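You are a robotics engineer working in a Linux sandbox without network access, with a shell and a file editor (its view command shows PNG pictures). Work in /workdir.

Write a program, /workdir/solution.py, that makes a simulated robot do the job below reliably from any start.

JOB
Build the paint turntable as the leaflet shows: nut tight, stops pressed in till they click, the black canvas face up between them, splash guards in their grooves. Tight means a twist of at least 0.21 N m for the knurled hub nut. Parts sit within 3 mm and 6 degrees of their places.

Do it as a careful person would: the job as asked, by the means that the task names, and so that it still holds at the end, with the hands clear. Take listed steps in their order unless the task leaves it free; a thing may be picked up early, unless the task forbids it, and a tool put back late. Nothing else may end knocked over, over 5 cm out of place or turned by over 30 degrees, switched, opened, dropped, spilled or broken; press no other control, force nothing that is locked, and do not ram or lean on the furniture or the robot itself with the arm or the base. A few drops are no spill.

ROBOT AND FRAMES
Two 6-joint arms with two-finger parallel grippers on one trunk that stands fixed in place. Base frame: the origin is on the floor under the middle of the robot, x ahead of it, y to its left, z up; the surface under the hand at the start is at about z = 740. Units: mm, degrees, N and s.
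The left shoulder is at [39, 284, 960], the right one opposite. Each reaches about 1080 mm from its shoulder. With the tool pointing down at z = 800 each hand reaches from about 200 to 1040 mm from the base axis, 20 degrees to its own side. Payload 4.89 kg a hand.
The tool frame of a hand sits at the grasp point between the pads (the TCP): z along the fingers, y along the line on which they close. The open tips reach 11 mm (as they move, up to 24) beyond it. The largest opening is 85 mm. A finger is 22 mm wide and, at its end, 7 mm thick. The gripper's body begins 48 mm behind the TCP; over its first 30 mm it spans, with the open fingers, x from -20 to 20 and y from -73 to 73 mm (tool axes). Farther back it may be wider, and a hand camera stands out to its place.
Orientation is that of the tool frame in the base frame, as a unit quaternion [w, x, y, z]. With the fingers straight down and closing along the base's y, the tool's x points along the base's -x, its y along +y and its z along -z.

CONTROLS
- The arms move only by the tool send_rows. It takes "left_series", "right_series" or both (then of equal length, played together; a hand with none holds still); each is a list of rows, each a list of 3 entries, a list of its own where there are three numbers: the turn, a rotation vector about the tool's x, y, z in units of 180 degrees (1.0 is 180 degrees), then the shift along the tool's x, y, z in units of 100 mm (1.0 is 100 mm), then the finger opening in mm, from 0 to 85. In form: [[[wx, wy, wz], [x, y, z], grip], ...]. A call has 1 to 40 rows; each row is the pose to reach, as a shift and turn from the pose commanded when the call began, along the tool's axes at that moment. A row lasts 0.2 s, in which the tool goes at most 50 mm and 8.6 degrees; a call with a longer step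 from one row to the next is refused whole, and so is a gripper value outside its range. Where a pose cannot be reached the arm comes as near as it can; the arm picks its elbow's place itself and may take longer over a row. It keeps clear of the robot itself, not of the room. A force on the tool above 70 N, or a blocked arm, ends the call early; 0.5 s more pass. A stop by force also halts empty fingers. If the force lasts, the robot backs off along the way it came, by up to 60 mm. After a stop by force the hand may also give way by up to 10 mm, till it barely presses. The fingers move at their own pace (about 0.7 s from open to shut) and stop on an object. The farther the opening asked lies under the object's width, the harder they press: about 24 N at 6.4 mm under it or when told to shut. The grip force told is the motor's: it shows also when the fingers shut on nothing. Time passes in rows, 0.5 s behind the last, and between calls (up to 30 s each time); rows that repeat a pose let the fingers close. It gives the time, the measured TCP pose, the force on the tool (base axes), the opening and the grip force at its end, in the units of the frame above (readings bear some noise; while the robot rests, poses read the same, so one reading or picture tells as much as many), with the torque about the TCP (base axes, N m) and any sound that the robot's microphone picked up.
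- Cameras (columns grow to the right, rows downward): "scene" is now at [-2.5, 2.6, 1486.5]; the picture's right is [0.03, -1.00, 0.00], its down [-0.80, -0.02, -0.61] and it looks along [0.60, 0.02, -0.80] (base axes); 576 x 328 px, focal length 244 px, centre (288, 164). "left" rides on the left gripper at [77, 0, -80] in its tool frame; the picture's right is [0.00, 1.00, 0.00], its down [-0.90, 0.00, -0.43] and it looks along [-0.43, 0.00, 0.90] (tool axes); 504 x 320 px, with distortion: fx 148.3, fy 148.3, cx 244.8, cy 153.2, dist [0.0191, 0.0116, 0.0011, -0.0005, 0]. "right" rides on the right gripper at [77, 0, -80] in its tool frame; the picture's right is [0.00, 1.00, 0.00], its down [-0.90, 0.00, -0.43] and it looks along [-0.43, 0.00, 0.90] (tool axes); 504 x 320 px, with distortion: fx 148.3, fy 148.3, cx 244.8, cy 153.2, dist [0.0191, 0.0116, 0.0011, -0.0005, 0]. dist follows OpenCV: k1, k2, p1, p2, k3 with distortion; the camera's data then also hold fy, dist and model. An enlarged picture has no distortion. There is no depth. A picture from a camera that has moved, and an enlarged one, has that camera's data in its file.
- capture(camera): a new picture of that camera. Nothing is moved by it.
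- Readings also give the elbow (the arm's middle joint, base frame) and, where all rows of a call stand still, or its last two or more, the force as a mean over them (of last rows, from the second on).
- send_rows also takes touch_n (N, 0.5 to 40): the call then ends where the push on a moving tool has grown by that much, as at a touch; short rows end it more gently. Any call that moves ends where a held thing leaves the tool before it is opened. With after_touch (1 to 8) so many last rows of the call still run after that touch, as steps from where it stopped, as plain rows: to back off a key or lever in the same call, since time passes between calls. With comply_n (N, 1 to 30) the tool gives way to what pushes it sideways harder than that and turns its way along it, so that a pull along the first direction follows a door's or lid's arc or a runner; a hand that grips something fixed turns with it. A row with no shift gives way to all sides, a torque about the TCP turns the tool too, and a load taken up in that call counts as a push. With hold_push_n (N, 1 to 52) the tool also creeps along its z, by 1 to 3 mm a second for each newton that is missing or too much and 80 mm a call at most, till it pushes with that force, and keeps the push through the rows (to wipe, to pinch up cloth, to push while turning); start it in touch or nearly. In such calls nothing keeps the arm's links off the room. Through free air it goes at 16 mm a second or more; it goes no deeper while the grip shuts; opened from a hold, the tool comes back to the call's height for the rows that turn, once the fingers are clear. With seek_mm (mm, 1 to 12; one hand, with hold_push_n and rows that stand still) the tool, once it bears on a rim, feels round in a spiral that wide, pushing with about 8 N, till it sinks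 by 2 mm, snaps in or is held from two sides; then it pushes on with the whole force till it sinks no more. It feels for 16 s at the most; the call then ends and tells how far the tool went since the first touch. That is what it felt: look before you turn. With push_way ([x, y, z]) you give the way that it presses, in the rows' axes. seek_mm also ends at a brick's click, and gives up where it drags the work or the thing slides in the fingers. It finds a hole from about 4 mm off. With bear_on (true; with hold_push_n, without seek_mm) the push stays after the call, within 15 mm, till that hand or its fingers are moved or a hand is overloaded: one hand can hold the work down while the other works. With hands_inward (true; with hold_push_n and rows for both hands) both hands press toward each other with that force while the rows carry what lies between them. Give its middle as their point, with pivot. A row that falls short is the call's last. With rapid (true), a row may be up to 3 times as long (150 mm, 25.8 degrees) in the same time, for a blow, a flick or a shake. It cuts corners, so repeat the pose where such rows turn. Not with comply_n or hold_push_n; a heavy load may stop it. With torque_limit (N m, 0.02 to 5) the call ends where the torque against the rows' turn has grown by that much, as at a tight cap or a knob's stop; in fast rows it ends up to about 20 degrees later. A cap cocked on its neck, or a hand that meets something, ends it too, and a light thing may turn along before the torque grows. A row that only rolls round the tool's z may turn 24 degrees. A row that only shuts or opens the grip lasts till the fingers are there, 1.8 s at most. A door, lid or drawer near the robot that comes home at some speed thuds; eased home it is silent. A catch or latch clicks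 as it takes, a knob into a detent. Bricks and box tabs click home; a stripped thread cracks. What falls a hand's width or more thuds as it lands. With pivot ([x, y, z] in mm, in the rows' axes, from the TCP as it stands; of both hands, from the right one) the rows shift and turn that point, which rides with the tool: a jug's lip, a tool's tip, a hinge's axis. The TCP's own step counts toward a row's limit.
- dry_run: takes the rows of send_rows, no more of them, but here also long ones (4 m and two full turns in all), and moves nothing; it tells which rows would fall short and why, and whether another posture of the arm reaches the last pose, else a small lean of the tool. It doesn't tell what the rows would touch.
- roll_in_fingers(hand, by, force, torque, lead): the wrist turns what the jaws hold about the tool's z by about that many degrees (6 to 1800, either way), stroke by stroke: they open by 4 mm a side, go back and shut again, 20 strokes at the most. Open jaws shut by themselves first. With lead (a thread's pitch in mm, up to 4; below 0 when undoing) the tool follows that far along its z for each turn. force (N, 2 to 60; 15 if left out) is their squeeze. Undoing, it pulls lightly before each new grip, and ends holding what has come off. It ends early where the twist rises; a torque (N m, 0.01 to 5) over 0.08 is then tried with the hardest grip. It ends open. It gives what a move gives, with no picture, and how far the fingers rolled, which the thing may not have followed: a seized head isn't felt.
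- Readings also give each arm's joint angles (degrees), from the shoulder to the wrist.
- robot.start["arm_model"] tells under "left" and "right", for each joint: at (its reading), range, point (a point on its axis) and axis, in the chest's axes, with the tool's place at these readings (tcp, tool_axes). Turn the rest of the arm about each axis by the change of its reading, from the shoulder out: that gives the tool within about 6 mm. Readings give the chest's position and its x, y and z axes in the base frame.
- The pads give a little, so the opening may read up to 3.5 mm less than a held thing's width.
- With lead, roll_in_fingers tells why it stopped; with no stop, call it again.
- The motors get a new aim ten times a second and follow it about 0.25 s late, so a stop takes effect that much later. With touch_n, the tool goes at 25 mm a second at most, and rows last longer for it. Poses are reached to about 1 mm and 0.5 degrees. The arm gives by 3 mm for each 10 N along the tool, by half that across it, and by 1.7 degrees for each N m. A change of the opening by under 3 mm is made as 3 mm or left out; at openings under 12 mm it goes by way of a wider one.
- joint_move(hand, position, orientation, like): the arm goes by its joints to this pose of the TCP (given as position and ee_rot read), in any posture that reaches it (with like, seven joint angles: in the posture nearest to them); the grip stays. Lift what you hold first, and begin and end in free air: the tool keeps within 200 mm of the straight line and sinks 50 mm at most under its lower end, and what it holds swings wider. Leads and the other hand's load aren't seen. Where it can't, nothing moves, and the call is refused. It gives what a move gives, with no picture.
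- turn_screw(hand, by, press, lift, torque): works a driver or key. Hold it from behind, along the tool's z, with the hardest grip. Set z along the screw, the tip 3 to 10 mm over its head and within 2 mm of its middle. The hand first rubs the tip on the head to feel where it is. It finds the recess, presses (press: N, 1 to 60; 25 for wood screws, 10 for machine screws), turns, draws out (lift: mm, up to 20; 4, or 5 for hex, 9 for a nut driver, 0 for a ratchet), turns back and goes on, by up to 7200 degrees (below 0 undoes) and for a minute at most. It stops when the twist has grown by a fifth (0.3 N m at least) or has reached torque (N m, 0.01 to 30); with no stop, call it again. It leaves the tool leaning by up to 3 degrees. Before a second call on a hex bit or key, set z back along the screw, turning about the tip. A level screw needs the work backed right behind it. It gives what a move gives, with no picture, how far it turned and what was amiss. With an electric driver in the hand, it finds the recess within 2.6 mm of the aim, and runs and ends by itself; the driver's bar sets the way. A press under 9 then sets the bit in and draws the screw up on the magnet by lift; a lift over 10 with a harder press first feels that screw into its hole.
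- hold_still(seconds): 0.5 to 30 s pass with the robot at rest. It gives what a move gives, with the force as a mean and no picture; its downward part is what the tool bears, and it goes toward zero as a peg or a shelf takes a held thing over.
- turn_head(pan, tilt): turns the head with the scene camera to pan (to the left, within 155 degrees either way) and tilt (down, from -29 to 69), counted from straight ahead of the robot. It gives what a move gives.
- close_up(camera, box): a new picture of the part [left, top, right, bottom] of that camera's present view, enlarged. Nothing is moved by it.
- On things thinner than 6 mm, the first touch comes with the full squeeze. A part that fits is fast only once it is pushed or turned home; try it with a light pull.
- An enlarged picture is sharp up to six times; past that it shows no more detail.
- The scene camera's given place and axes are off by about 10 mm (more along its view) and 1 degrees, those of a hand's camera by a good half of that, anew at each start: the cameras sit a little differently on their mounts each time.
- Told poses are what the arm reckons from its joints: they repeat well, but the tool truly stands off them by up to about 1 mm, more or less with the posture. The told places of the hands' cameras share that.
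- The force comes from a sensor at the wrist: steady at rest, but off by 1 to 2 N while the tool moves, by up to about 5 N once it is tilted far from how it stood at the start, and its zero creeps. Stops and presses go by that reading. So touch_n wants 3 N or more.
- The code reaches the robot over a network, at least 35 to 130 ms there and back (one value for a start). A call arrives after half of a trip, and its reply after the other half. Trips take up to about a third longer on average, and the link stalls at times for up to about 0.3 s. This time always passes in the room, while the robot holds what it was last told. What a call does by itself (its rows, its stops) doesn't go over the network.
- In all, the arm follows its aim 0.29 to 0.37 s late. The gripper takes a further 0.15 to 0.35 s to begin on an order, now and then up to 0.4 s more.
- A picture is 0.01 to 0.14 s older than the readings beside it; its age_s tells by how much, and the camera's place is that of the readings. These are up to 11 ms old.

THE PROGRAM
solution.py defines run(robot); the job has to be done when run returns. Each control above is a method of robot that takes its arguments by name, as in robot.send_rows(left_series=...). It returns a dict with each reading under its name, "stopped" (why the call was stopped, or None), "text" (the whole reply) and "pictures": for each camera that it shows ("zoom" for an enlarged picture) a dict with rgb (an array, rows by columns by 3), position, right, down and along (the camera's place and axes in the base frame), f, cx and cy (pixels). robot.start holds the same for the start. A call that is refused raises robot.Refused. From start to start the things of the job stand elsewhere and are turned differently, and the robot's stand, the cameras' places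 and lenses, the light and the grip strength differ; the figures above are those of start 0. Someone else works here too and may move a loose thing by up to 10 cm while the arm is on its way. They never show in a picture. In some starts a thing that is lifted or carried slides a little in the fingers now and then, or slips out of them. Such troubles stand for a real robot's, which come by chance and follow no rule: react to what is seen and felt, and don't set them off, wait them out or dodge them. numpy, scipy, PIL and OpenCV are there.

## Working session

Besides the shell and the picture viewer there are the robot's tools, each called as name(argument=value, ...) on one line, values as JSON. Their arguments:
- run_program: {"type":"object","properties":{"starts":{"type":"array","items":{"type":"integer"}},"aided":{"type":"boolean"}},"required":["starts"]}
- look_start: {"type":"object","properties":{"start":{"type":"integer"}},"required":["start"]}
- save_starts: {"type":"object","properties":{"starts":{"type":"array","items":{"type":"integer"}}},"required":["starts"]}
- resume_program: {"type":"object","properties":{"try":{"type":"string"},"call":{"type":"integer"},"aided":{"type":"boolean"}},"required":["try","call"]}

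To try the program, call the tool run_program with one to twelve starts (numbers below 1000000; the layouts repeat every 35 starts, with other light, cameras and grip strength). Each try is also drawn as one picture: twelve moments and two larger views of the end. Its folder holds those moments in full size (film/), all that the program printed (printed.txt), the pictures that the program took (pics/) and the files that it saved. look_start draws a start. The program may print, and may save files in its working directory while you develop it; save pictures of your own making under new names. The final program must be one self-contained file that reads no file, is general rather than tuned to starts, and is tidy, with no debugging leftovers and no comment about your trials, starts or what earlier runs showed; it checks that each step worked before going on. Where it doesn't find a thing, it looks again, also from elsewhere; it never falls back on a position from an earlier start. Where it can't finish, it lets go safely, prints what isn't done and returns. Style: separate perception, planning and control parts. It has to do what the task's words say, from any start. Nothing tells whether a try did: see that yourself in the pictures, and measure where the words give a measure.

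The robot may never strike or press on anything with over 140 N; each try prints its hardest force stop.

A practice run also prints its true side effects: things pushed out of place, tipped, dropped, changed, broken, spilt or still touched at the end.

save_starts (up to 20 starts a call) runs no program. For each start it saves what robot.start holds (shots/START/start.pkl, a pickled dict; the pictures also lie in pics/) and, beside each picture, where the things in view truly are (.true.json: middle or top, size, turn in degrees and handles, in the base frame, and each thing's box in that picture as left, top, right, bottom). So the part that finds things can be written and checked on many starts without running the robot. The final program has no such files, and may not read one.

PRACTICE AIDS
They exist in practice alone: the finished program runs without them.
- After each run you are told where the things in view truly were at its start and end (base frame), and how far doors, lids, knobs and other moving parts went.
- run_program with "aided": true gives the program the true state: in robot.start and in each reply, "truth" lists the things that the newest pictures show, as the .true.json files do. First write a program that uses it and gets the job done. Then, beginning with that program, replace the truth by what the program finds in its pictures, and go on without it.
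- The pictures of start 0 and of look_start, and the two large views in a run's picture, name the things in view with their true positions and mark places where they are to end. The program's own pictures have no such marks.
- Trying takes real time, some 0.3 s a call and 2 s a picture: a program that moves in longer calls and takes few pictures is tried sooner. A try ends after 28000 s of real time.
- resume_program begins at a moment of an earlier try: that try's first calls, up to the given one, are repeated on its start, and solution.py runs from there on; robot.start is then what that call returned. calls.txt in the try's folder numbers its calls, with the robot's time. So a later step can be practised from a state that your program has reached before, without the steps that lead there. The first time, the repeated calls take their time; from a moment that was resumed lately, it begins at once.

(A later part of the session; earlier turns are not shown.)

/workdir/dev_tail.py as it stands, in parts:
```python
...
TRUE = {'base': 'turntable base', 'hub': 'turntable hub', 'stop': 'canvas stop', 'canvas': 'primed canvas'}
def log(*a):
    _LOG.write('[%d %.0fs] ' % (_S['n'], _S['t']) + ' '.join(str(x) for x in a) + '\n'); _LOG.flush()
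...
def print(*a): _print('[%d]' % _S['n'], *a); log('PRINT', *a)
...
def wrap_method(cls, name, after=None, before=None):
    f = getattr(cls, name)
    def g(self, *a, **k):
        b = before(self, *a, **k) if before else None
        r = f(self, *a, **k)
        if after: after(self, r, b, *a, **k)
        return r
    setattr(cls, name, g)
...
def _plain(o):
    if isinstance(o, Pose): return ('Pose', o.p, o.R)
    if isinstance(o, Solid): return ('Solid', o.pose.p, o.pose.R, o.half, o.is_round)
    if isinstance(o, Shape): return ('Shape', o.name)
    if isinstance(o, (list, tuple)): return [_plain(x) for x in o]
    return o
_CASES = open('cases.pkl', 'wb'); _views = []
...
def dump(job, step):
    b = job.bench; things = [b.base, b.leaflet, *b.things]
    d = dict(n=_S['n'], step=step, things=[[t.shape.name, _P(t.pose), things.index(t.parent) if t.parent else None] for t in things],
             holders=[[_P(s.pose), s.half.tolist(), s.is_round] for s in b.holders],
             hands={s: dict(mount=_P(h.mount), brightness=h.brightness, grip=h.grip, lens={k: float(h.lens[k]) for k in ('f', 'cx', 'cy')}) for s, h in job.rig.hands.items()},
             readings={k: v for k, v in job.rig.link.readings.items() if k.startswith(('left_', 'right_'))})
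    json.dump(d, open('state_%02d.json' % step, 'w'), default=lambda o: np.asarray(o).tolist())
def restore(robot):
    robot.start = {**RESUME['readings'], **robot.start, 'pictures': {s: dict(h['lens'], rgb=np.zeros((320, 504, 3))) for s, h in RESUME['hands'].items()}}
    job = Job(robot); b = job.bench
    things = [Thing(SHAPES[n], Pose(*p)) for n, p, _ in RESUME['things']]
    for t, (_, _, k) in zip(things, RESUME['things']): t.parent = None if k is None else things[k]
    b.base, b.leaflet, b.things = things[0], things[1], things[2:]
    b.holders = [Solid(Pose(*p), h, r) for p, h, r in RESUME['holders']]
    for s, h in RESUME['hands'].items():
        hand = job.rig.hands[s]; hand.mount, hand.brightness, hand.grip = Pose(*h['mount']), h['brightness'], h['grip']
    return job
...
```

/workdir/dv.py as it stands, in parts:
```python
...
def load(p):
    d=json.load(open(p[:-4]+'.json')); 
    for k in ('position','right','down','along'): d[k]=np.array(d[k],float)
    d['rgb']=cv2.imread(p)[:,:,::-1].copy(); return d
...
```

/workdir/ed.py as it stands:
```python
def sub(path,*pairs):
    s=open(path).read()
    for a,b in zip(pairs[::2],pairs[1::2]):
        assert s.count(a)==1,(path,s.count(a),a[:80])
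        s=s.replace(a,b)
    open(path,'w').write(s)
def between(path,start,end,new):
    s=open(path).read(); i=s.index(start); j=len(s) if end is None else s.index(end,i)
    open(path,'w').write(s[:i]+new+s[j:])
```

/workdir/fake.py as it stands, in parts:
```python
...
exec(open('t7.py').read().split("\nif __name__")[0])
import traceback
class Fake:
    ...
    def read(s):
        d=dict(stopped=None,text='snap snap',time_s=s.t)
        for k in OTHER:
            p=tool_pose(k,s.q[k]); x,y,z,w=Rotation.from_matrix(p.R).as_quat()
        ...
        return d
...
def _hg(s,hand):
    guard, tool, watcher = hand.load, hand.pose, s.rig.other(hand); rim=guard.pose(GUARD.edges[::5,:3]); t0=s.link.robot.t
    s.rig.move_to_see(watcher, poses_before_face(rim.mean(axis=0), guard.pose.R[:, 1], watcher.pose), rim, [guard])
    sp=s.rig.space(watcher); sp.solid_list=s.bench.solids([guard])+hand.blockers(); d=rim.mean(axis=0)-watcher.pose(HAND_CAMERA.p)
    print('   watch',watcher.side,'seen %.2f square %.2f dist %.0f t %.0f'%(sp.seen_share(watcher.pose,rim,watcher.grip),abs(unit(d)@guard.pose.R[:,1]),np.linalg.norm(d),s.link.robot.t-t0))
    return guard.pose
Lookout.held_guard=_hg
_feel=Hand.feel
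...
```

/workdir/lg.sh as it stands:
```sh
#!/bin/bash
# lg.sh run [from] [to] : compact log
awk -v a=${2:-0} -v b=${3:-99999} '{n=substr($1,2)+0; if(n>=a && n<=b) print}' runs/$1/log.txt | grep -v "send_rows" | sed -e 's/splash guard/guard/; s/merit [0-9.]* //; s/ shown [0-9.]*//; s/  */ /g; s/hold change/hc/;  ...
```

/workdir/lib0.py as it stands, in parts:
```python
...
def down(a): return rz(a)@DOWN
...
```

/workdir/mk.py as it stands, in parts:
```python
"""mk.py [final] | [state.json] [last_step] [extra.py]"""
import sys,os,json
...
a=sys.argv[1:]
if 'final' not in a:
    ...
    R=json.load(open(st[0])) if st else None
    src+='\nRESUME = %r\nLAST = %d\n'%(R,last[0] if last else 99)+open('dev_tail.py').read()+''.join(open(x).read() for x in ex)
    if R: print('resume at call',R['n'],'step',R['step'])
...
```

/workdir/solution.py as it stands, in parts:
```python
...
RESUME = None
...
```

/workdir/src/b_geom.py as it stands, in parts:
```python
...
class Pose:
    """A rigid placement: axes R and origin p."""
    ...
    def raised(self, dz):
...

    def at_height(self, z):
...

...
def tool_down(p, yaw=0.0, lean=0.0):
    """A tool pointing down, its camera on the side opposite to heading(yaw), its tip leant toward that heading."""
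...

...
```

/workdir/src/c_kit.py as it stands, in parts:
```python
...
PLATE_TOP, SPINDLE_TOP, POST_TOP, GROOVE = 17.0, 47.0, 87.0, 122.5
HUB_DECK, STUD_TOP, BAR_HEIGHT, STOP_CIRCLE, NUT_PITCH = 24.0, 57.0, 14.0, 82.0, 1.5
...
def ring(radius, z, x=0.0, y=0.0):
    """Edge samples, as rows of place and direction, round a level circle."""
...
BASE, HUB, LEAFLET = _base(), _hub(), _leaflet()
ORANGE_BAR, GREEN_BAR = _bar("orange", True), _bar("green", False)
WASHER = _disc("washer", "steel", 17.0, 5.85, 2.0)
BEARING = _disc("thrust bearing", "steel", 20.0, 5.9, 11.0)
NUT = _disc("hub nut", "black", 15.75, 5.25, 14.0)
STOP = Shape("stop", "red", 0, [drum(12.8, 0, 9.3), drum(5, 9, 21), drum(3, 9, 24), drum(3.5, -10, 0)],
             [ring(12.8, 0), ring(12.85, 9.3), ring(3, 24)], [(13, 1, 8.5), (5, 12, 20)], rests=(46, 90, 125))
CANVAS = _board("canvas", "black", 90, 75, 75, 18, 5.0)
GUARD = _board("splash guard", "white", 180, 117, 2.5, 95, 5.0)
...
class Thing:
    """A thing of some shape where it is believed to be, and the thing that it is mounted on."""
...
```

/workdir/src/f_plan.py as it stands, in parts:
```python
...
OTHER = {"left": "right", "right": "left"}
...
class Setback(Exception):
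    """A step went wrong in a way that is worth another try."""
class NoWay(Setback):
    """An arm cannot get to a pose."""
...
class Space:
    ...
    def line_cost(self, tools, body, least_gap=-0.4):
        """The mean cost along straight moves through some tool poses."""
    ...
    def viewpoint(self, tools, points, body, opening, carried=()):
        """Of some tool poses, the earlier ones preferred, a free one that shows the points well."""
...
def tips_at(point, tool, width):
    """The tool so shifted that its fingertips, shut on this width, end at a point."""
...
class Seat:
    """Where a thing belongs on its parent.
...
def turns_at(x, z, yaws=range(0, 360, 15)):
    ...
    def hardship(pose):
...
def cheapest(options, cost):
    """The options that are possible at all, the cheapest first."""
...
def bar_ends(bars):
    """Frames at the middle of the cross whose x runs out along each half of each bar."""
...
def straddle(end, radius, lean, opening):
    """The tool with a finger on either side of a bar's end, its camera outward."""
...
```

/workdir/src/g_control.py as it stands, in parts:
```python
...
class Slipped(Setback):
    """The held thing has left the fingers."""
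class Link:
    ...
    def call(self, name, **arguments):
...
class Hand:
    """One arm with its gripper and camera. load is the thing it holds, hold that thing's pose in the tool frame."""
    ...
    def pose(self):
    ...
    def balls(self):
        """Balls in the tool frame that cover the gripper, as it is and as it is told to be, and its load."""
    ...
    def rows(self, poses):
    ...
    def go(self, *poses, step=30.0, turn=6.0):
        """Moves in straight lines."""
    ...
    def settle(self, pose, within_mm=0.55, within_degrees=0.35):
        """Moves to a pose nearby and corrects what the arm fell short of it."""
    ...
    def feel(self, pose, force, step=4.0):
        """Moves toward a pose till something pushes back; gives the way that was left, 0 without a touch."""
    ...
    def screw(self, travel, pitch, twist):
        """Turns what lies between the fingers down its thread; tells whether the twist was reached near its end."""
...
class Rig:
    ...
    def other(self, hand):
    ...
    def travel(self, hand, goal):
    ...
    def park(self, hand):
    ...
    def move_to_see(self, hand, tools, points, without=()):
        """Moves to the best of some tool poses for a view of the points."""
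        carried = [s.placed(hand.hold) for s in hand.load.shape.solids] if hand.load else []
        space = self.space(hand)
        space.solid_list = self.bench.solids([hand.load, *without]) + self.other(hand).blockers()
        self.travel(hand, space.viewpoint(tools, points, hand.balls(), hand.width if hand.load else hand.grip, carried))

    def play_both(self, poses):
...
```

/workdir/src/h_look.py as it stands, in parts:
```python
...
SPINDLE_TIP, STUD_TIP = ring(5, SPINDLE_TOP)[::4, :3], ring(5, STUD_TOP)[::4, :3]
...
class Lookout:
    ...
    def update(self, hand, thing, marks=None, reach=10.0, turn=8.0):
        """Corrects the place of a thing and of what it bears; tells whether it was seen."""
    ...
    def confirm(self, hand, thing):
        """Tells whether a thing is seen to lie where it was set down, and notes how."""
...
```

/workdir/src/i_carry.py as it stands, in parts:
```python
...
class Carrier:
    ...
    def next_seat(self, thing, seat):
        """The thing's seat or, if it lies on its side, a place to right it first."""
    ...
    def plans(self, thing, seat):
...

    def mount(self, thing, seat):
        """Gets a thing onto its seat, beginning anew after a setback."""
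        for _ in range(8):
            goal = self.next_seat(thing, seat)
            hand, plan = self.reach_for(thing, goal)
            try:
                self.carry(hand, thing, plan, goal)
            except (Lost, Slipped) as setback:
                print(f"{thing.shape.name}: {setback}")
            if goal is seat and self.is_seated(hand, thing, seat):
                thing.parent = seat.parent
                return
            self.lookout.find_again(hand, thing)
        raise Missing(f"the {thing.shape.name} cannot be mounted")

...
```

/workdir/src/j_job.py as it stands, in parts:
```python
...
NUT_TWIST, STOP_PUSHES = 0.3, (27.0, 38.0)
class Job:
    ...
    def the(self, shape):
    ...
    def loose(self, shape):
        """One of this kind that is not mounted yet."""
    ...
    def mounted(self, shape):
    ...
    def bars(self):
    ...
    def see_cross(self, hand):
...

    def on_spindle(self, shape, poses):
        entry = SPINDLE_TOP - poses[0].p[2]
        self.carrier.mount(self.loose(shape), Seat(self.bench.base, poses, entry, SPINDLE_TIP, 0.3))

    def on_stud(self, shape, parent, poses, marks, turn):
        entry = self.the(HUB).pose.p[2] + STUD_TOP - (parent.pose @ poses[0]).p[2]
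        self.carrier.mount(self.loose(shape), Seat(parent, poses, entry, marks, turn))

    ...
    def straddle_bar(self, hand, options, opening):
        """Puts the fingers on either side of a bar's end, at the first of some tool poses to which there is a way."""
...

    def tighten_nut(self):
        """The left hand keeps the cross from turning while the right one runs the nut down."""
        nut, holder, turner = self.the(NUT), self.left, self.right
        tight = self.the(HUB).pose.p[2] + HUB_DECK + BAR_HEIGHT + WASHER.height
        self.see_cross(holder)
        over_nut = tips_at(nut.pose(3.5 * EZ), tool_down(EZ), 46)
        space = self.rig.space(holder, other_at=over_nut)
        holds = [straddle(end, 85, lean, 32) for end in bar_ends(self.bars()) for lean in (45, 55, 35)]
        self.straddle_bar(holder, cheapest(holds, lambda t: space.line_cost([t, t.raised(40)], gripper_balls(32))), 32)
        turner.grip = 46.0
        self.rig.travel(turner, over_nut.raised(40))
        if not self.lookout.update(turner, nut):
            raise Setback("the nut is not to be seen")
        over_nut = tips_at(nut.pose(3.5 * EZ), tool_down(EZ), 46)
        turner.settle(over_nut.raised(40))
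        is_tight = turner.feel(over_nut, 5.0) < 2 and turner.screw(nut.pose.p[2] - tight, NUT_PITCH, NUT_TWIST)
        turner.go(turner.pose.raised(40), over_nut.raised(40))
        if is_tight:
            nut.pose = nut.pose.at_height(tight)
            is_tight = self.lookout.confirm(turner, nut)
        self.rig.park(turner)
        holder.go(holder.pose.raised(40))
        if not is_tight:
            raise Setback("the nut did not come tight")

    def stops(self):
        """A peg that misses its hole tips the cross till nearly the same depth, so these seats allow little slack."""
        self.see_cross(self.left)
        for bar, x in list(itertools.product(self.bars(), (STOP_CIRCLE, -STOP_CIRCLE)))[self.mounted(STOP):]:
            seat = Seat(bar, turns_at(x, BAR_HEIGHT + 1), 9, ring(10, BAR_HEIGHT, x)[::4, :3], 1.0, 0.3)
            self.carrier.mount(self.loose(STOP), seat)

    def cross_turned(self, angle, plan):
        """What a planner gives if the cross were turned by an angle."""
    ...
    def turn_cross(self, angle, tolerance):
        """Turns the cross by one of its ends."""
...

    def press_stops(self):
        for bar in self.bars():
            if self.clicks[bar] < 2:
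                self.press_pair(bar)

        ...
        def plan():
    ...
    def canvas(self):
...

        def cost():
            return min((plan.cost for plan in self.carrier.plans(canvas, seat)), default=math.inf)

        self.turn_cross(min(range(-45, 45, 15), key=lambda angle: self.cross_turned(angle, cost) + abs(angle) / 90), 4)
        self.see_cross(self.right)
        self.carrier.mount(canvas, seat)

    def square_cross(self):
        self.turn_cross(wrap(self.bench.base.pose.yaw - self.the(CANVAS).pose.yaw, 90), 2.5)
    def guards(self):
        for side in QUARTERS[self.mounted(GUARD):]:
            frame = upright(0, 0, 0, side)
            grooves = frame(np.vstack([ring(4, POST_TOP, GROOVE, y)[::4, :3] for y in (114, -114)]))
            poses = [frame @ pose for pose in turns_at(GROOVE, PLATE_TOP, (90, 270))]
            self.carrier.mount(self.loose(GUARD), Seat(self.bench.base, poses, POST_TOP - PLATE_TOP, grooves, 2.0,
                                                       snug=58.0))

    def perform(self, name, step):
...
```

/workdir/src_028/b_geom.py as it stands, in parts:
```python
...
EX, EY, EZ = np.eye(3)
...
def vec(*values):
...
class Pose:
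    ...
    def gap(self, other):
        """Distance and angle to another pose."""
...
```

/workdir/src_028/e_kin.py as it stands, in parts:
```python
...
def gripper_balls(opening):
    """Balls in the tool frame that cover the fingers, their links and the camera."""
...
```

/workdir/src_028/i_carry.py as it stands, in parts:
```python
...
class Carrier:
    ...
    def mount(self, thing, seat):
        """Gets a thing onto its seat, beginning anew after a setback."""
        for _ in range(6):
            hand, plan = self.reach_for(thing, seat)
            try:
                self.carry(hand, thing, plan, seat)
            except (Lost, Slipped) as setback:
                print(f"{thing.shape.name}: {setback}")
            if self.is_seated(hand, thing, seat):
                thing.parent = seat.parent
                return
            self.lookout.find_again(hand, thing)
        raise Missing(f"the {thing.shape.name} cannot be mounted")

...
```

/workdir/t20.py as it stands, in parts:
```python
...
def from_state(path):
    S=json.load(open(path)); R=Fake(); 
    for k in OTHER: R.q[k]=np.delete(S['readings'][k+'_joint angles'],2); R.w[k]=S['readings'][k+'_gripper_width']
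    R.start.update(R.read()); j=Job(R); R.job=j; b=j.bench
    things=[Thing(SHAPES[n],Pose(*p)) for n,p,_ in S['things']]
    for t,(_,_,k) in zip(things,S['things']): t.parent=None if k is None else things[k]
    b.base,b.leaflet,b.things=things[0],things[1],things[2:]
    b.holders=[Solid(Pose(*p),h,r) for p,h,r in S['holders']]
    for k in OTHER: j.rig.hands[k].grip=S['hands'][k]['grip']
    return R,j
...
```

```bash
cd /workdir; cat dev.py; ls runs; ./lg.sh 028_start10 0 200 190 | head -150
```

```text
import glob,json,os,sys,time
exec(''.join(open('src/'+f).read() for f in sorted(os.listdir('src')) if f[0] in 'abcdef'))
np.set_printoptions(precision=2,suppress=True,linewidth=160)
def pic(p):
    d=json.load(open(p[:-4]+'.json')); d['rgb']=cv2.imread(p)[:,:,::-1].copy(); return d
CAM=Pose((77,0,-80),np.c_[[0,1,0],[-.9037,0,-.4282],[-.4282,0,.9037]])
def hand_view(p,w=85,corr=Pose()):
    v=View(pic(p),corr); tool=v.told@CAM.inv(); v.tool=tool; v.blockers=[s.placed(tool) for s in gripper_blockers(w)]; return v
def draw(view,items,scale=2):
    im=cv2.resize((view.rgb[:,:,::-1]*255).astype('u1'),None,fx=scale,fy=scale,interpolation=cv2.INTER_CUBIC)
    for shape,pose,*o in items:
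        m=Match(view,shape,pose,o[0] if o else [],1.5)
        for p,off,w in zip(view.project(pose(m.points)),m.offsets,m.weights):
            good=w>.5 and abs(off)<1.2
            cv2.circle(im,tuple(int(round((c+.5)*scale*4-2)) for c in p),4,(0,255,255) if good else (255,0,255),-1,cv2.LINE_AA,2)
    return im
def sheet(ims,cols,out='v/a.png',scale=1):
    h=max(i.shape[0] for i in ims); w=max(i.shape[1] for i in ims); M=np.zeros((-(-len(ims)//cols)*h,cols*w,3),'u1')
    for k,i in enumerate(ims): M[k//cols*h:k//cols*h+i.shape[0],k%cols*w:k%cols*w+i.shape[1]]=i
    cv2.imwrite(out,cv2.resize(M,None,fx=scale,fy=scale,interpolation=cv2.INTER_AREA))
from truth_list import truth
def T(s,name): return [t for t in truth(s%35) if name in t['name']]
def survey_pics(s): return sorted(glob.glob(f'runs/021_start{s}/pics/*.png'))[-17:]
STARTS=[0,1,5,8,9,12,15,17,45]
def run_state(run,k=1):
    d=json.load(open(f'runs/{run}/state_{k:02d}.json')); return d
def mount_of(run,side,k=1): return Pose(*run_state(run,k)['hands'][side]['mount'])
def log_pics(run):
    """call number -> picture path"""
    calls=[int(l.split()[0]) for l in open(f'runs/{run}/calls.txt') if 'close_up' in l]
    return dict(zip(calls,sorted(glob.glob(f'runs/{run}/pics/*zoom.png'))))
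002_start1
003_start0
004_start0
005_start2
006_start2
007_start0
008_start2
009_start0
010_start2
011_start2
012_start18
013_start18
014_start18
015_start18
016_start18
017_start18
018_start18
019_start18
020_start18
021_start0
021_start1
021_start12
021_start15
021_start17
021_start42
021_start45
021_start5
021_start8
021_start9
022_start0
022_start12
022_start3
022_start9
023_start0
023_start1
023_start10
023_start8
024_start0
025_start1
026_start0
026_start1
026_start10
026_start12
027_start10
027_start12
027_start2
027_start8
028_start0
028_start1
028_start10
028_start12
[0 0s] === STEP 0 find the kit cpu 1 pics 0
[17 38s] cal left [ 0.56 -1.67 4.26] [ 0.6 -0.22 -0.1 ] | err [ 0.7 -0. 0.5] yaw -0.0 tt 0
[30 77s] cal right [ 0.59 1.22 12.88] [-0.07 0.52 -0.03] | err [0.4 1.2 0.5] yaw -0.0 tt 0
[40 120s] stock [ 705.43 -304.78 740. ] -0.12253712961718871 [('washe', 893.0, -51.0), ('hub n', 336.0, -66.0), ('stop', 497.0, 35.0), ('splas', 411.0, -187.0), ('green', 995.0, -264.0), ('w
[40 120s] === STEP 1 lay the first washer on the base cpu 28 pics 17
[43 137s] plan washer right cost 2.3 wide 47 drop 6.0
[44 137s] sight r washer sup 0.98 col 1.00 n 124 (1 fits) moved [-1.04 0.94] 0.0 | err [0.5 1.1 0. ] yaw 0.0 tt 0
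[47 143s] seize r washer True width 34.0 force 37.7 tool [891.2 -50.2 777.6] [ 0. -0. -1.]
[50 147s] sight r base sup 0.89 col 1.00 n 33 (1 fits) moved [0.31 0.02] 0.0 | err [0.7 1.3 0.5] yaw -0.0 tt 0
[52 148s] load r washer sup 0.98 col 1.00 n 110 (2 fits) hc [-0.83 1.11 0. ] [-0.09 0.51 0. ] | err [ 0.7 1.9 -0.1] yaw 0.0 tt 0
[55 154s] lower True off [0.21 0.3 5.71]
[58 157s] sight r washer sup 0.98 col 0.98 n 74 (1 fits) moved [-0.17 -0.6 ] 0.0 | err [0.5 1.7 0. ] yaw 0.0 tt 0
[58 157s] === STEP 2 put on the thrust bearing cpu 31 pics 21
[60 171s] plan thrust bearing left cost 1.5 wide 53 drop 0.0
[61 171s] sight l thrust bearing sup 0.81 col 0.63 n 142 (1 fits) moved [-0.06 -0.34] 0.0 | err [ 1. -0.5 0.5] yaw 0.0 tt 0
[63 176s] seize l thrust bearing True width 38.8 force 38.4 tool [616.9 68.6 765.4] [-0.01 0.01 -1. ]
[66 182s] sight l base sup 1.00 col 1.00 n 33 (1 fits) moved [ 0.01 -1.17] 0.0 | err [0.7 0.1 0.5] yaw -0.0 tt 0
[68 183s] load l thrust bearing sup 0.95 col 0.54 n 124 (2 fits) hc [-0.35 0.45 0. ] [-0.07 0.63 0. ] | err [ 1.6 -0.2 -0.5] yaw 0.0 tt 1
[70 188s] lower True off [ 0.42 -0.1 -0.2 ]
[73 192s] sight l thrust bearing sup 0.84 col 0.99 n 125 (1 fits) moved [ 0.91 -0.22] -0.0 | err [ 1.6 -0.1 0.5] yaw 0.0 tt 0
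[73 192s] === STEP 3 put on the hub cpu 34 pics 25
[74 198s] plan hub left cost 0.6 wide 69 drop 0.0
[75 198s] sight l hub sup 0.83 col 1.00 n 303 (1 fits) moved [-0.1 -0.46] -0.1 | err [ 1.5 -0.2 0.5] yaw -0.1 tt 0
[77 204s] seize l hub True width 56.0 force 38.4 tool [451.4 -77.1 766. ] [-0. -0. -1.]
[80 210s] sight l base sup 0.99 col 1.00 n 33 (1 fits) moved [ 0.33 -0.17] 0.0 | err [ 1. -0.1 0.5] yaw -0.0 tt 0
[82 211s] load l hub sup 0.77 col 0.97 n 215 (47 fits) hc [0.93 0.71 0. ] [-0.04 -0.2 -0.6 ] | err [ 0.9 -0.1 0.1] yaw 0.2 tt 0
[86 219s] lower True off [-0.04 0.55 0.1 ]
[89 223s] sight l hub sup 0.85 col 1.00 n 303 (1 fits) moved [0.32 0.31] -0.1 | err [1.4 0.2 0.5] yaw -0.2 tt 0
[89 223s] === STEP 4 lay in the orange arm cpu 39 pics 29
[90 228s] plan orange cross arm left cost 1.6 wide 38 drop 0.0
[91 228s] sight l orange cross arm sup 0.88 col 1.00 n 189 (1 fits) moved [0.86 0.27] -0.1 | err [2. 0.3 0. ] yaw -0.5 tt 0
[93 233s] seize l orange cross arm True width 23.9 force 38.2 tool [ 898.6 -136.5 768.5] [ 0.44 -0.23 -0.87]
[95 237s] PRINT orange cross arm: what the left hand held slipped out
[99 244s] sight l orange cross arm sup 0.75 col 0.97 n 278 (1 fits) moved [0.88 0.56] -0.1 | err [1.8 0.4 0. ] yaw 0.2 tt 0
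[99 244s] found again orange cross arm [ 948.83 -169.61 740. ] | err [1.8 0.4 0. ] yaw 0.2 tt 0
[102 263s] plan orange cross arm right cost 1.5 wide 38 drop 0.0
[103 263s] sight r orange cross arm sup 0.75 col 0.93 n 221 (1 fits) moved [-1.13 0.95] -0.0 | err [0.7 1.3 0. ] yaw 0.2 tt 0
[106 269s] seize r orange cross arm True width 23.9 force 38.3 tool [ 888.2 -143.4 767. ] [-0. 0. -1.]
[109 274s] sight r hub sup 0.86 col 0.97 n 276 (1 fits) moved [-0.45 1.22] -0.1 | err [0.9 1.5 0.5] yaw -0.2 tt 0
[111 275s] load r orange cross arm sup 0.77 col 0.97 n 146 (47 fits) hc [-0.38 1.23 0.01] [-0.01 -0.25 0.33] | err [0.3 1.9 0.3] yaw -0.2 tt 0
[115 284s] lower True off [ 0.53 -0.22 0.02]
[118 287s] sight r orange cross arm sup 0.84 col 0.94 n 196 (1 fits) moved [ 0.8 -0.93] -0.0 | err [0.7 1.5 0. ] yaw -0.2 tt 0
[118 287s] === STEP 5 lay the green arm across it cpu 48 pics 36
[119 291s] plan green cross arm right cost 3.4 wide 38 drop 0.0
[120 291s] sight r green cross arm sup 0.62 col 1.00 n 258 (5 fits) moved [-0.85 1.8 ] 0.0 | err [-0.1 1.4 0. ] yaw 0.1 tt 0
[123 298s] seize r green cross arm True width 24.8 force 38.4 tool [ 928.5 -257.8 771. ] [ 0. -0.21 -0.98]
[126 305s] sight r orange cross arm sup 0.89 col 1.00 n 106 (1 fits) moved [-0.45 0.42] -0.1 | err [0.3 1.9 0. ] yaw -0.3 tt 0
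[128 307s] load r green cross arm sup 0.69 col 0.99 n 186 (47 fits) hc [-2.27 -0.18 -0. ] [ 0.16 -0.3 0.55] | err [-0. 2.3 0.1] yaw 0.1 tt 0
[132 315s] lower True off [0.09 0.42 0.13]
[135 318s] sight r green cross arm sup 0.65 col 1.00 n 237 (5 fits) moved [-0.09 -0.05] 0.0 | err [0.2 1.9 0. ] yaw -0.3 tt 0
[135 318s] === STEP 6 lay on the second washer cpu 51 pics 40
[138 335s] plan washer left cost 3.5 wide 47 drop 7.5
[139 335s] sight l washer sup 0.94 col 1.00 n 123 (1 fits) moved [ 0.09 -0.49] 0.0 | err [ 1.5 -0.3 0. ] yaw 0.0 tt 0
[141 341s] seize l washer True width 32.8 force 37.7 tool [888.8 21.6 776.2] [ 0.13 -0.04 -0.99]
[144 346s] sight l hub sup 0.81 col 0.60 n 111 (1 fits) moved [ 0.75 -1.71] 0.0 | err [1.7 0.7 0.5] yaw -0.2 tt 0
[146 347s] load l washer sup 0.99 col 1.00 n 104 (2 fits) hc [-0.26 0.28 0. ] [-0.18 0.19 0. ] | err [ 1.9 0.5 -0.7] yaw 0.0 tt 0
[150 352s] lower True off [0.21 0.47 7.35]
[153 356s] sight l washer sup 0.93 col 0.92 n 83 (1 fits) moved [-0.21 0.34] -0.0 | err [1.5 0.1 0. ] yaw 0.0 tt 0
[153 356s] === STEP 7 put on the nut cpu 54 pics 44
[154 361s] plan hub nut left cost 1.7 wide 45 drop 0.0
[155 361s] sight l hub nut sup 0.88 col 1.00 n 126 (1 fits) moved [0.16 0.14] 0.0 | err [ 1.6 -0.3 0. ] yaw 0.0 tt 0
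[158 367s] seize l hub nut True width 31.6 force 38.0 tool [337.2 -66.4 766.1] [-0.01 -0. -1. ]
[161 374s] sight l hub sup 0.74 col 0.60 n 163 (2 fits) moved [-0.03 0.15] -0.1 | err [1.6 0.9 0.5] yaw -0.3 tt 0
[163 375s] load l hub nut sup 0.88 col 1.00 n 113 (2 fits) hc [-0.51 0.4 0.01] [-0.11 -0.35 -0. ] | err [0.5 0.5 1.1] yaw 0.0 tt 0
[167 381s] lower True off [-0.14 0.05 0.09]
[170 384s] sight l hub nut sup 0.92 col 1.00 n 126 (1 fits) moved [-0.39 -0.12] 0.0 | err [1.2 0.8 0. ] yaw 0.0 tt 0
[170 384s] === STEP 8 tighten the nut cpu 56 pics 48
[172 386s] sight l green cross arm sup 0.58 col 1.00 n 190 (5 fits) moved [-0.15 -0.24] -0.3 | err [0.8 0.1 0. ] yaw 0.3 tt 0
[173 386s] sight l orange cross arm sup 0.84 col 1.00 n 148 (1 fits) moved [-0.22 0.12] 0.1 | err [1.6 0.3 0. ] yaw 0.3 tt 0
[177 400s] sight r hub nut sup 0.93 col 1.00 n 125 (1 fits) moved [-0.14 1.06] 0.0 | err [1. 1.6 0. ] yaw 0.0 tt 0
[182 473s] roll_in_fingers [('r', [704.2, -110.2, 841.1], [-0.3, -0.2, -0.4], 47.2)] 1040.0
[183 538s] roll_in_fingers [('r', [703.7, -110.0, 838.3], [0.3, -0.7, -0.8], 47.2)] 900.0
[184 574s] roll_in_fingers [('r', [704.5, -109.6, 837.9], [0.2, 0.1, -0.2], 47.2)] the twist at the wrist rose to the torque asked for 235.0
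[186 577s] sight r hub nut sup 0.92 col 1.00 n 121 (1 fits) moved [-0.81 0.63] -0.0 | err [0.2 1.2 0. ] yaw 0.0 tt 0
[189 586s] === STEP 9 put in the stops cpu 58 pics 52
[191 591s] sight l green cross arm sup 0.59 col 1.00 n 192 (5 fits) moved [-1.14 1.46] -1.7 | err [0.6 0.6 0. ] yaw -0.4 tt 0
[192 591s] sight l orange cross arm sup 0.84 col 1.00 n 146 (1 fits) moved [-0.18 -0. ] -1.4 | err [ 1.3 0.7 -0. ] yaw 0.3 tt 0
[193 597s] plan stop left cost 1.4 wide 39 drop 0.0
[194 597s] sight l stop sup 0.93 col 0.99 n 112 (1 fits) moved [ 0.23 -0.02] 0.0 | err [1.3 0.1 0. ] yaw 0.0 tt 0
[196 602s] seize l stop True width 26.0 force 37.7 tool [497.5 35.3 779.4] [-0. -0.01 -1. ]
[199 608s] sight l orange cross arm sup 0.91 col 1.00 n 60 (1 fits) moved [-0.71 -0.04] 0.1 | err [ 0.6 0.7 -0. ] yaw 0.3 tt 0
```

```bash
cd /workdir; cat > /tmp/e1.py <<'EOF'
exec(open('ed.py').read())
sub('src/i_carry.py',
'''    def mount(self, thing, seat):
        """Gets a thing onto its seat, beginning anew after a setback."""''',
'''    def hardship(self, thing, seat):
        return min((plan.cost for plan in self.plans(thing, self.next_seat(thing, seat))), default=math.inf)

    def mount(self, thing, seat):
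        """Gets a thing onto its seat, beginning anew after a setback."""''')
sub('src/j_job.py',
'''    def on_spindle(self, shape, poses):
        entry = SPINDLE_TOP - poses[0].p[2]
        self.carrier.mount(self.loose(shape), Seat(self.bench.base, poses, entry, SPINDLE_TIP, 0.3))
''',
'''    def mount(self, shape, seat):
        """Mounts a part of this kind; if the cross leaves no room for that, turns the cross first."""
        thing = self.loose(shape)
        try:
            self.carrier.mount(thing, seat)
        except Cramped:
            if not self.the(GREEN_BAR).parent:
                raise
            self.see_cross(self.left)
            self.turn_for(thing, seat)
            self.carrier.mount(thing, seat)

    def on_spindle(self, shape, poses):
        self.mount(shape, Seat(self.bench.base, poses, SPINDLE_TOP - poses[0].p[2], SPINDLE_TIP, 0.3))
''',
'''        self.carrier.mount(self.loose(shape), Seat(parent, poses, entry, marks, turn))''',
'''        self.mount(shape, Seat(parent, poses, entry, marks, turn))''',
'''            seat = Seat(bar, turns_at(x, BAR_HEIGHT + 1), 9, ring(10, BAR_HEIGHT, x)[::4, :3], 1.0, 0.3)
            self.carrier.mount(self.loose(STOP), seat)
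''',
'''            self.mount(STOP, Seat(bar, turns_at(x, BAR_HEIGHT + 1), 9, ring(10, BAR_HEIGHT, x)[::4, :3], 1.0, 0.3))
''',
'''    def press_stops(self):''',
'''    def turn_for(self, thing, seat):
        """Turns the cross to where it leaves most room for getting a thing to its seat."""
        def cost(angle):
            return self.cross_turned(angle, lambda: self.carrier.hardship(thing, seat)) + abs(angle) / 90

        self.turn_cross(min(range(-45, 45, 15), key=cost), 4)

    def press_stops(self):''',
'''
        def cost():
            return min((plan.cost for plan in self.carrier.plans(canvas, seat)), default=math.inf)

        self.turn_cross(min(range(-45, 45, 15), key=lambda angle: self.cross_turned(angle, cost) + abs(angle) / 90), 4)
        self.see_cross(self.right)
        self.carrier.mount(canvas, seat)
''',
'''        self.turn_for(canvas, seat)
        self.see_cross(self.right)
        self.mount(CANVAS, seat)
''',
'''            self.carrier.mount(self.loose(GUARD), Seat(self.bench.base, poses, POST_TOP - PLATE_TOP, grooves, 2.0,
                                                       snug=58.0))
''',
'''            self.mount(GUARD, Seat(self.bench.base, poses, POST_TOP - PLATE_TOP, grooves, 2.0, snug=58.0))
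''')
between('src/j_job.py','    def tighten_nut(self):','    def stops(self):','''    def over_nut(self):
        return tips_at(self.the(NUT).pose(3.5 * EZ), tool_down(EZ), 46)

    def tighten_nut(self):
        """The left hand keeps the cross from turning while the right one runs the nut down."""
        holder, turner = self.left, self.right
        self.see_cross(holder)
        space = self.rig.space(holder, other_at=self.over_nut())
        holds = [straddle(end, 85, lean, 32) for end in bar_ends(self.bars()) for lean in (45, 55, 35)]
        self.straddle_bar(holder, cheapest(holds, lambda t: space.line_cost([t, t.raised(40)], gripper_balls(32))), 32)
        try:
            self.run_nut_down(turner)
        finally:
            self.rig.park(turner)
            holder.go(holder.pose.raised(40))

    def run_nut_down(self, hand):
        nut, tight = self.the(NUT), self.the(HUB).pose.p[2] + HUB_DECK + BAR_HEIGHT + WASHER.height
        hand.grip = 46.0
        self.rig.travel(hand, self.over_nut().raised(40))
        if not self.lookout.update(hand, nut):
            raise Setback("the nut is not to be seen")
        tool = self.over_nut()
        hand.settle(tool.raised(40))
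        try:
            if hand.feel(tool, 5.0) > 2:
                raise Setback("the fingers did not get round the nut")
            is_tight = hand.screw(nut.pose.p[2] - tight, NUT_PITCH, NUT_TWIST)
            nut.pose = nut.pose.at_height(tight if is_tight else max(tight, nut.pose.p[2] + hand.pose.p[2] - tool.p[2]))
        finally:
            hand.go(hand.pose.raised(40), tool.raised(40))
        if not is_tight or not self.lookout.confirm(hand, nut):
            raise Setback("the nut did not come tight")

''')
sub('dev_tail.py',"             hands={s:","             spots=[p.tolist() for p in b.spots],\n             hands={s:",
"    for s, h in RESUME['hands'].items():\n        hand =","    b.spots = [np.array(p) for p in RESUME.get('spots', [])]\n    for s, h in RESUME['hands'].items():\n        hand =")
sub('t20.py',"    for k in OTHER: j.rig","    b.spots=[np.array(p) for p in S.get('spots',[])]\n    for k in OTHER: j.rig")
sub('fake.py',"    print('   watch'","    if 0: print('   watch'","    return guard.pose\n","    s.rig.park(watcher)\n    return guard.pose\n")
EOF
python3 /tmp/e1.py && python3 mk.py && (time python3 fake.py 0 2 3 5 > f1.txt 2>&1 &  python3 fake.py 6 7 8 9 > f2.txt 2>&1; wait; cat f1.txt f2.txt)
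```

```text
0 23+2 22+2 21+2 34+2 24+1 29+3 20+2 27+1 85+9 34+6 79+9 25+1 151+7 | total 581+48
2 23+2 22+2 21+2 33+2 22+1 29+2 22+2 26+1 88+8 33+6 75+9 24+1 145+8 | total 570+46
3 24+2 20+2 21+2 33+2 41+6 29+2 22+2 27+1 88+8 34+5 78+10 24+1 143+7 | total 590+49
5 23+2 30+2 21+2 22+2 35+2 29+3 22+3 26+1 89+7 35+6 82+12 25+1 175+9 | total 620+52
6 22+2 27+2 26+2 20+2 23+1 21+2 20+3 29+2 97+10 42+8 79+12 25+1 152+14 | total 590+61
7 23+3 22+3 21+2 32+3 41+4 29+2 21+2 26+1 88+7 33+6 75+8 24+1 145+6 | total 588+47
8 23+2 26+2 22+2 20+2 52+5 29+2 22+2 27+1 88+7 33+8 78+14 24+1 147+10 | total 598+60
9 23+3 36+25 22+2 20+2 35+2 30+3 21+2 26+1 89+7 35+5 82+9 25+1 175+7 | total 625+67
real	3m16.919s
user	3m15.593s
sys	0m0.146s
```

```bash
cd /workdir; (python3 fake.py 1 10 11 12 13 > f1.txt 2>&1 &  python3 fake.py 14 15 16 17 18 19 > f2.txt 2>&1; wait; cat f1.txt f2.txt)
```

```text
1 24+2 29+3 24+2 34+2 23+1 30+2 21+2 25+1 115+9 41+5 78+8 25+1 175+7 | total 649+45
10 23+2 30+2 23+2 21+1 35+2 29+2 22+2 26+1 89+6 35+5 82+8 25+1 175+8 | total 619+41
11 23+2 23+3 22+2 21+2 55+6 29+2 20+2 27+1 88+7 32+6 77+10 24+1 147+8 | total 596+51
12 22+2 22+2 25+2 21+1 22+1 21+1 22+2 29+1 98+7 43+6 79+8 25+1 152+10 | total 587+45
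13 24+2 20+2 21+2 32+2 23+1 29+2 22+2 25+1 89+7 34+5 78+9 24+1 143+6 | total 572+41
14 22+2 24+4 24+2 21+1 24+1 21+1 23+2 29+1 97+8 42+6 79+9 25+1 152+10 | total 589+48
Again: put in the splash guards, as no free path for the right arm to [650. 229. 978.].
Again: put in the splash guards, as no free path for the right arm to [650. 229. 978.].
Again: put in the splash guards, as no free path for the right arm to [650. 229. 978.].
15 put in the splash guards NoWay('no free path for the right arm to [650. 229. 978.]') Traceback (most recent call last):
  File "/workdir/fake.py", line 55, in <module>
    try: j.perform(name,f)
         ~~~~~~~~~^^^^^^^^
  File "<string>", line 1024, in perform
  File "<string>", line 1018, in guards
  File "<string>", line 828, in mount
  File "<string>", line 632, in mount
  File "<string>", line 646, in carry
  File "<string>", line 753, in set_down
  File "<string>", line 746, in aim
  File "<string>", line 551, in measure_load
  File "/workdir/fake.py", line 38, in _hg
    s.rig.move_to_see(watcher, poses_before_face(rim.mean(axis=0), guard.pose.R[:, 1], watcher.pose), rim, [guard])
    ~~~~~~~~~~~~~~~~~^^^^^^^^^^^^^^^^^^^^^^^^^^^^^^^^^^^^^^^^^^^^^^^^^^^^^^^^^^^^^^^^^^^^^^^^^^^^^^^^^^^^^^^^^^^^^^
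  File "<string>", line 227, in move_to_see
  File "<string>", line 211, in travel
  File "<string>", line 931, in route
NoWay: no free path for the right arm to [650. 229. 978.]

15 22+2 25+2 22+2 22+2 23+1 20+1 21+2 28+1 96+7 43+6 79+8 24+1 | total 582+75
16 22+2 22+3 21+2 22+2 25+5 21+2 21+2 27+1 88+7 32+6 77+9 25+1 149+7 | total 559+49
17 23+2 21+2 26+2 23+8 64+5 21+2 21+2 27+1 88+6 33+6 77+9 24+1 147+6 | total 601+50
18 23+2 22+2 20+2 32+2 34+2 21+2 22+3 27+1 88+9 32+7 77+12 24+1 147+11 | total 577+55
19 23+3 22+3 21+3 22+2 64+7 21+1 20+2 27+1 89+9 33+7 78+9 25+1 148+10 | total 600+59
```

```bash
cd /workdir; for r in 026_start0 026_start1 026_start10 026_start12 027_start10 027_start12 027_start2 027_start8 028_start0 028_start1 028_start10 028_start12 023_start0 023_start1 023_start10 023_start8; do echo == $r; grep -n -B3 "slipped out" runs/$r/log.txt | cut -c1-230 | head -8; done
```

```text
== 026_start0
== 026_start1
== 026_start10
== 026_start12
48-[111 250s]    send_rows [('l', [908.9, -26.4, 768.9], [-0.6, 0.4, 0.9], 38.5)]   
49-[112 251s] seize l green cross arm True width 24.0 force 20.4 tool [908.9 -26.5 769. ] [ 0.18 -0.28 -0.94]
50-[113 253s]    send_rows [('l', [909.2, -25.4, 814.1], [-0.4, 0.2, 0.7], 15.5)] stopped in row 7 (left hand): the held thing left the tool; the commanded pose is now the measured one  
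51:[113 253s] PRINT green cross arm: what the left hand held slipped out
== 027_start10
== 027_start12
== 027_start2
== 027_start8
== 028_start0
== 028_start1
== 028_start10
39-[92 231s]    send_rows [('l', [898.7, -136.5, 768.4], [-1.2, -0.3, 0.4], 37.9)]   
40-[93 233s] seize l orange cross arm True width 23.9 force 38.2 tool [ 898.6 -136.5  768.5] [ 0.44 -0.23 -0.87]
41-[95 237s]    send_rows [('l', [790.8, -124.6, 870.6], [-1.0, -0.1, 0.8], 16.0)] stopped in row 5 (left hand): the held thing left the tool; the commanded pose is now the measured one  
42:[95 237s] PRINT orange cross arm: what the left hand held slipped out
== 028_start12
18-[62 156s]    send_rows [('l', [327.2, 136.3, 765.6], [0.5, 0.2, 0.9], 52.8)]   
19-[63 158s] seize l thrust bearing True width 40.0 force 25.7 tool [327.2 136.3 765.7] [ 0.  0. -1.]
20-[64 159s]    send_rows [('l', [326.9, 136.4, 810.0], [0.5, 0.3, 0.4], 29.2)] stopped in row 7 (left hand): the held thing left the tool; the commanded pose is now the measured one  
21:[64 159s] PRINT thrust bearing: what the left hand held slipped out
== 023_start0
== 023_start1
== 023_start10
== 023_start8
42-[120 234s] load l thrust bearing merit 0.73 sup 0.85 col 0.56 shown 0.85 n 121 (1 fits) hold change [-0.34  0.65  0.68] [-0.01  1.44  0.  ]  | err [ 0.4 -0.7 -0.8] yaw 0.0 truetilt 0
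43-[125 240s]    send_rows [('l', [653.9, -10.7, 806.3], [-0.3, 1.9, 0.9], 38.9)]   
44-[126 242s]    send_rows [('l', [654.2, -10.9, 795.5], [-0.5, 0.9, 0.9], 32.5)] stopped in row 4 (left hand): the held thing left the tool; the commanded pose is now the measured one  
45:[126 242s] PRINT looking for the thrust bearing: what the left hand held slipped out
```

```bash
cd /workdir; cat > /tmp/e2.py <<'EOF'
exec(open('ed.py').read())
sub('src/g_control.py',
'''        """Moves to the best of some tool poses for a view of the points."""''',
'''        """Moves to the best of some tool poses for a view of the points, of those to which there is a free path."""''',
'''        self.travel(hand, space.viewpoint(tools, points, hand.balls(), hand.width if hand.load else hand.grip, carried))
''',
'''        for _ in range(6):
            tool = space.viewpoint(tools, points, hand.balls(), hand.width if hand.load else hand.grip, carried)
            try:
                return self.travel(hand, tool)
            except NoWay:
                tools = [other for other in tools if np.any(other.gap(tool) > vec(60, 35))]
        raise NoWay(f"no free path to a viewpoint for the {hand.side} hand")
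''')
EOF
python3 /tmp/e2.py; sed -i 's/    if 0: print(/    if WATCH: print(/; s/^import traceback/import traceback; WATCH=os.environ.get("WATCH")/' fake.py; WATCH=1 python3 fake.py 15 & WATCH=1 python3 fake.py 1 > f1.txt; wait; cat f1.txt
```

```text
   watch right seen 0.74 square 0.72 dist 270 t 6
   watch right seen 0.90 square 0.69 dist 310 t 7
   watch right seen 0.97 square 0.85 dist 270 t 7
   watch right seen 0.90 square 0.69 dist 310 t 5
15 22+3 25+2 22+2 22+2 23+1 20+1 21+2 28+1 96+9 43+9 79+13 24+1 158+22 | total 590+68
   watch left seen 0.97 square 0.85 dist 270 t 7
   watch right seen 0.90 square 0.69 dist 310 t 5
   watch right seen 0.90 square 0.83 dist 270 t 4
   watch left seen 0.90 square 0.69 dist 310 t 7
1 24+2 29+2 24+2 34+2 23+1 30+2 21+2 25+1 115+10 41+7 78+11 25+1 175+10 | total 649+54
```

```bash
cd /workdir; cat >> dev_tail.py <<'EOF'
def _truths(shape): return [(t['centre'], t['yaw'], t['tilt']) for t in _S['truth'] if TRUE.get(shape.name, shape.name) in t['name'] and 'centre' in t]
def _after_rest(s, r, b, view, thing, near, reach):
    log('resting', thing.shape.name, 'reach', reach, 'cpu %.0f' % (time.process_time() - b), [(p(thing.shape.middle).round().tolist(), round(p.tilt)) for p in r[:3]], '| truth', _truths(thing.shape))
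    pickle.dump(dict(kind='rest', n=_S['n'], shape=thing.shape.name, camera=_plain(view.camera), brightness=view.brightness, blockers=_plain(view.blockers), near=near, reach=reach, truth=_S['truth'],
                     things=[(t.shape.name, _plain(t.pose), t is thing) for t in (s.bench.base, s.bench.leaflet, *s.bench.things)], holders=_plain(s.bench.holders), spots=s.bench.spots, result=_plain(r)), _CASES); _CASES.flush()
wrap_method(Lookout, 'resting_poses', _after_rest, lambda *a: time.process_time())
EOF
cat > x_drop.py <<'EOF'

_D = dict(rng=None, plan=None, calls=0, done=collections.Counter())
DROPS = {WASHER: 2, BEARING: 1, HUB: 1, ORANGE_BAR: 1, GREEN_BAR: 0, NUT: 1, STOP: 2}
_sz = Hand.seize
def _seize3(self, thing, grasp):
    r = _sz(self, thing, grasp); _D['plan'] = None
    if _D['rng'] is None: _D['rng'] = np.random.default_rng(int(abs(thing.pose.p[1]) * 10))
    if r and not getattr(thing, 'dropped', 0) and _D['done'][thing.shape] < DROPS.get(thing.shape, 0):
        thing.dropped = 1; _D['done'][thing.shape] += 1; _D['calls'] = 0
        _D['plan'] = (1, 0.6) if _D['rng'].random() < 0.4 else (2, _D['rng'].uniform(0.1, 0.6))
    return r
Hand.seize = _seize3
_pl = Hand.play
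def _play3(self, poses, **o):
    if self.load and _D['plan']:
        _D['calls'] += 1
        if _D['calls'] == _D['plan'][0]:
            poses = poses[:40]; k = max(0, int(_D['plan'][1] * len(poses)) - 2); rows = self.rows(poses[:k + 3]); _D['plan'] = None
            wide = min(85., self.width + 10)
            for row in rows[k:]: row[2] = wide
            self.link.call('send_rows', **{self.side + '_series': rows}); self.grip = wide
            self.load.pose = self.pose @ self.hold; log('DROP', self.load.shape.name, 'call', _D['calls'], 'row', k, 'of', len(poses), self.load.pose.p); self.load = None
            raise Slipped('dropped')
    return _pl(self, poses, **o)
Hand.play = _play3
_st3 = Job.steps
def _steps3(job):
    S = _st3(job)
    def two_stops():
        job.see_cross(job.left)
        for bar, x in list(itertools.product(job.bars(), (STOP_CIRCLE, -STOP_CIRCLE)))[job.mounted(STOP):2]:
            job.mount(STOP, Seat(bar, turns_at(x, BAR_HEIGHT + 1), 9, ring(10, BAR_HEIGHT, x)[::4, :3], 1.0, 0.3))
    job.stops = two_stops
    S = _st3(job)
    return [s for k, s in enumerate(S) if k in (0, 1, 2, 3, 4, 5, 6, 7, 9, 13)]
Job.steps = _steps3
_pf = Job.perform
def _perform3(job, name, step):
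    try: _pf(job, name, step)
    except (Missing, Setback) as e:
        print('FAILED', name, repr(e))
        if job.left.load or job.right.load or name == 'find the kit': raise
        if 'washer' in name: job.loose(WASHER).parent = Thing(WASHER, Pose())
Job.perform = _perform3
EOF
python3 mk.py x_drop.py; cp -r src src_029
```

```text
(no output)
```

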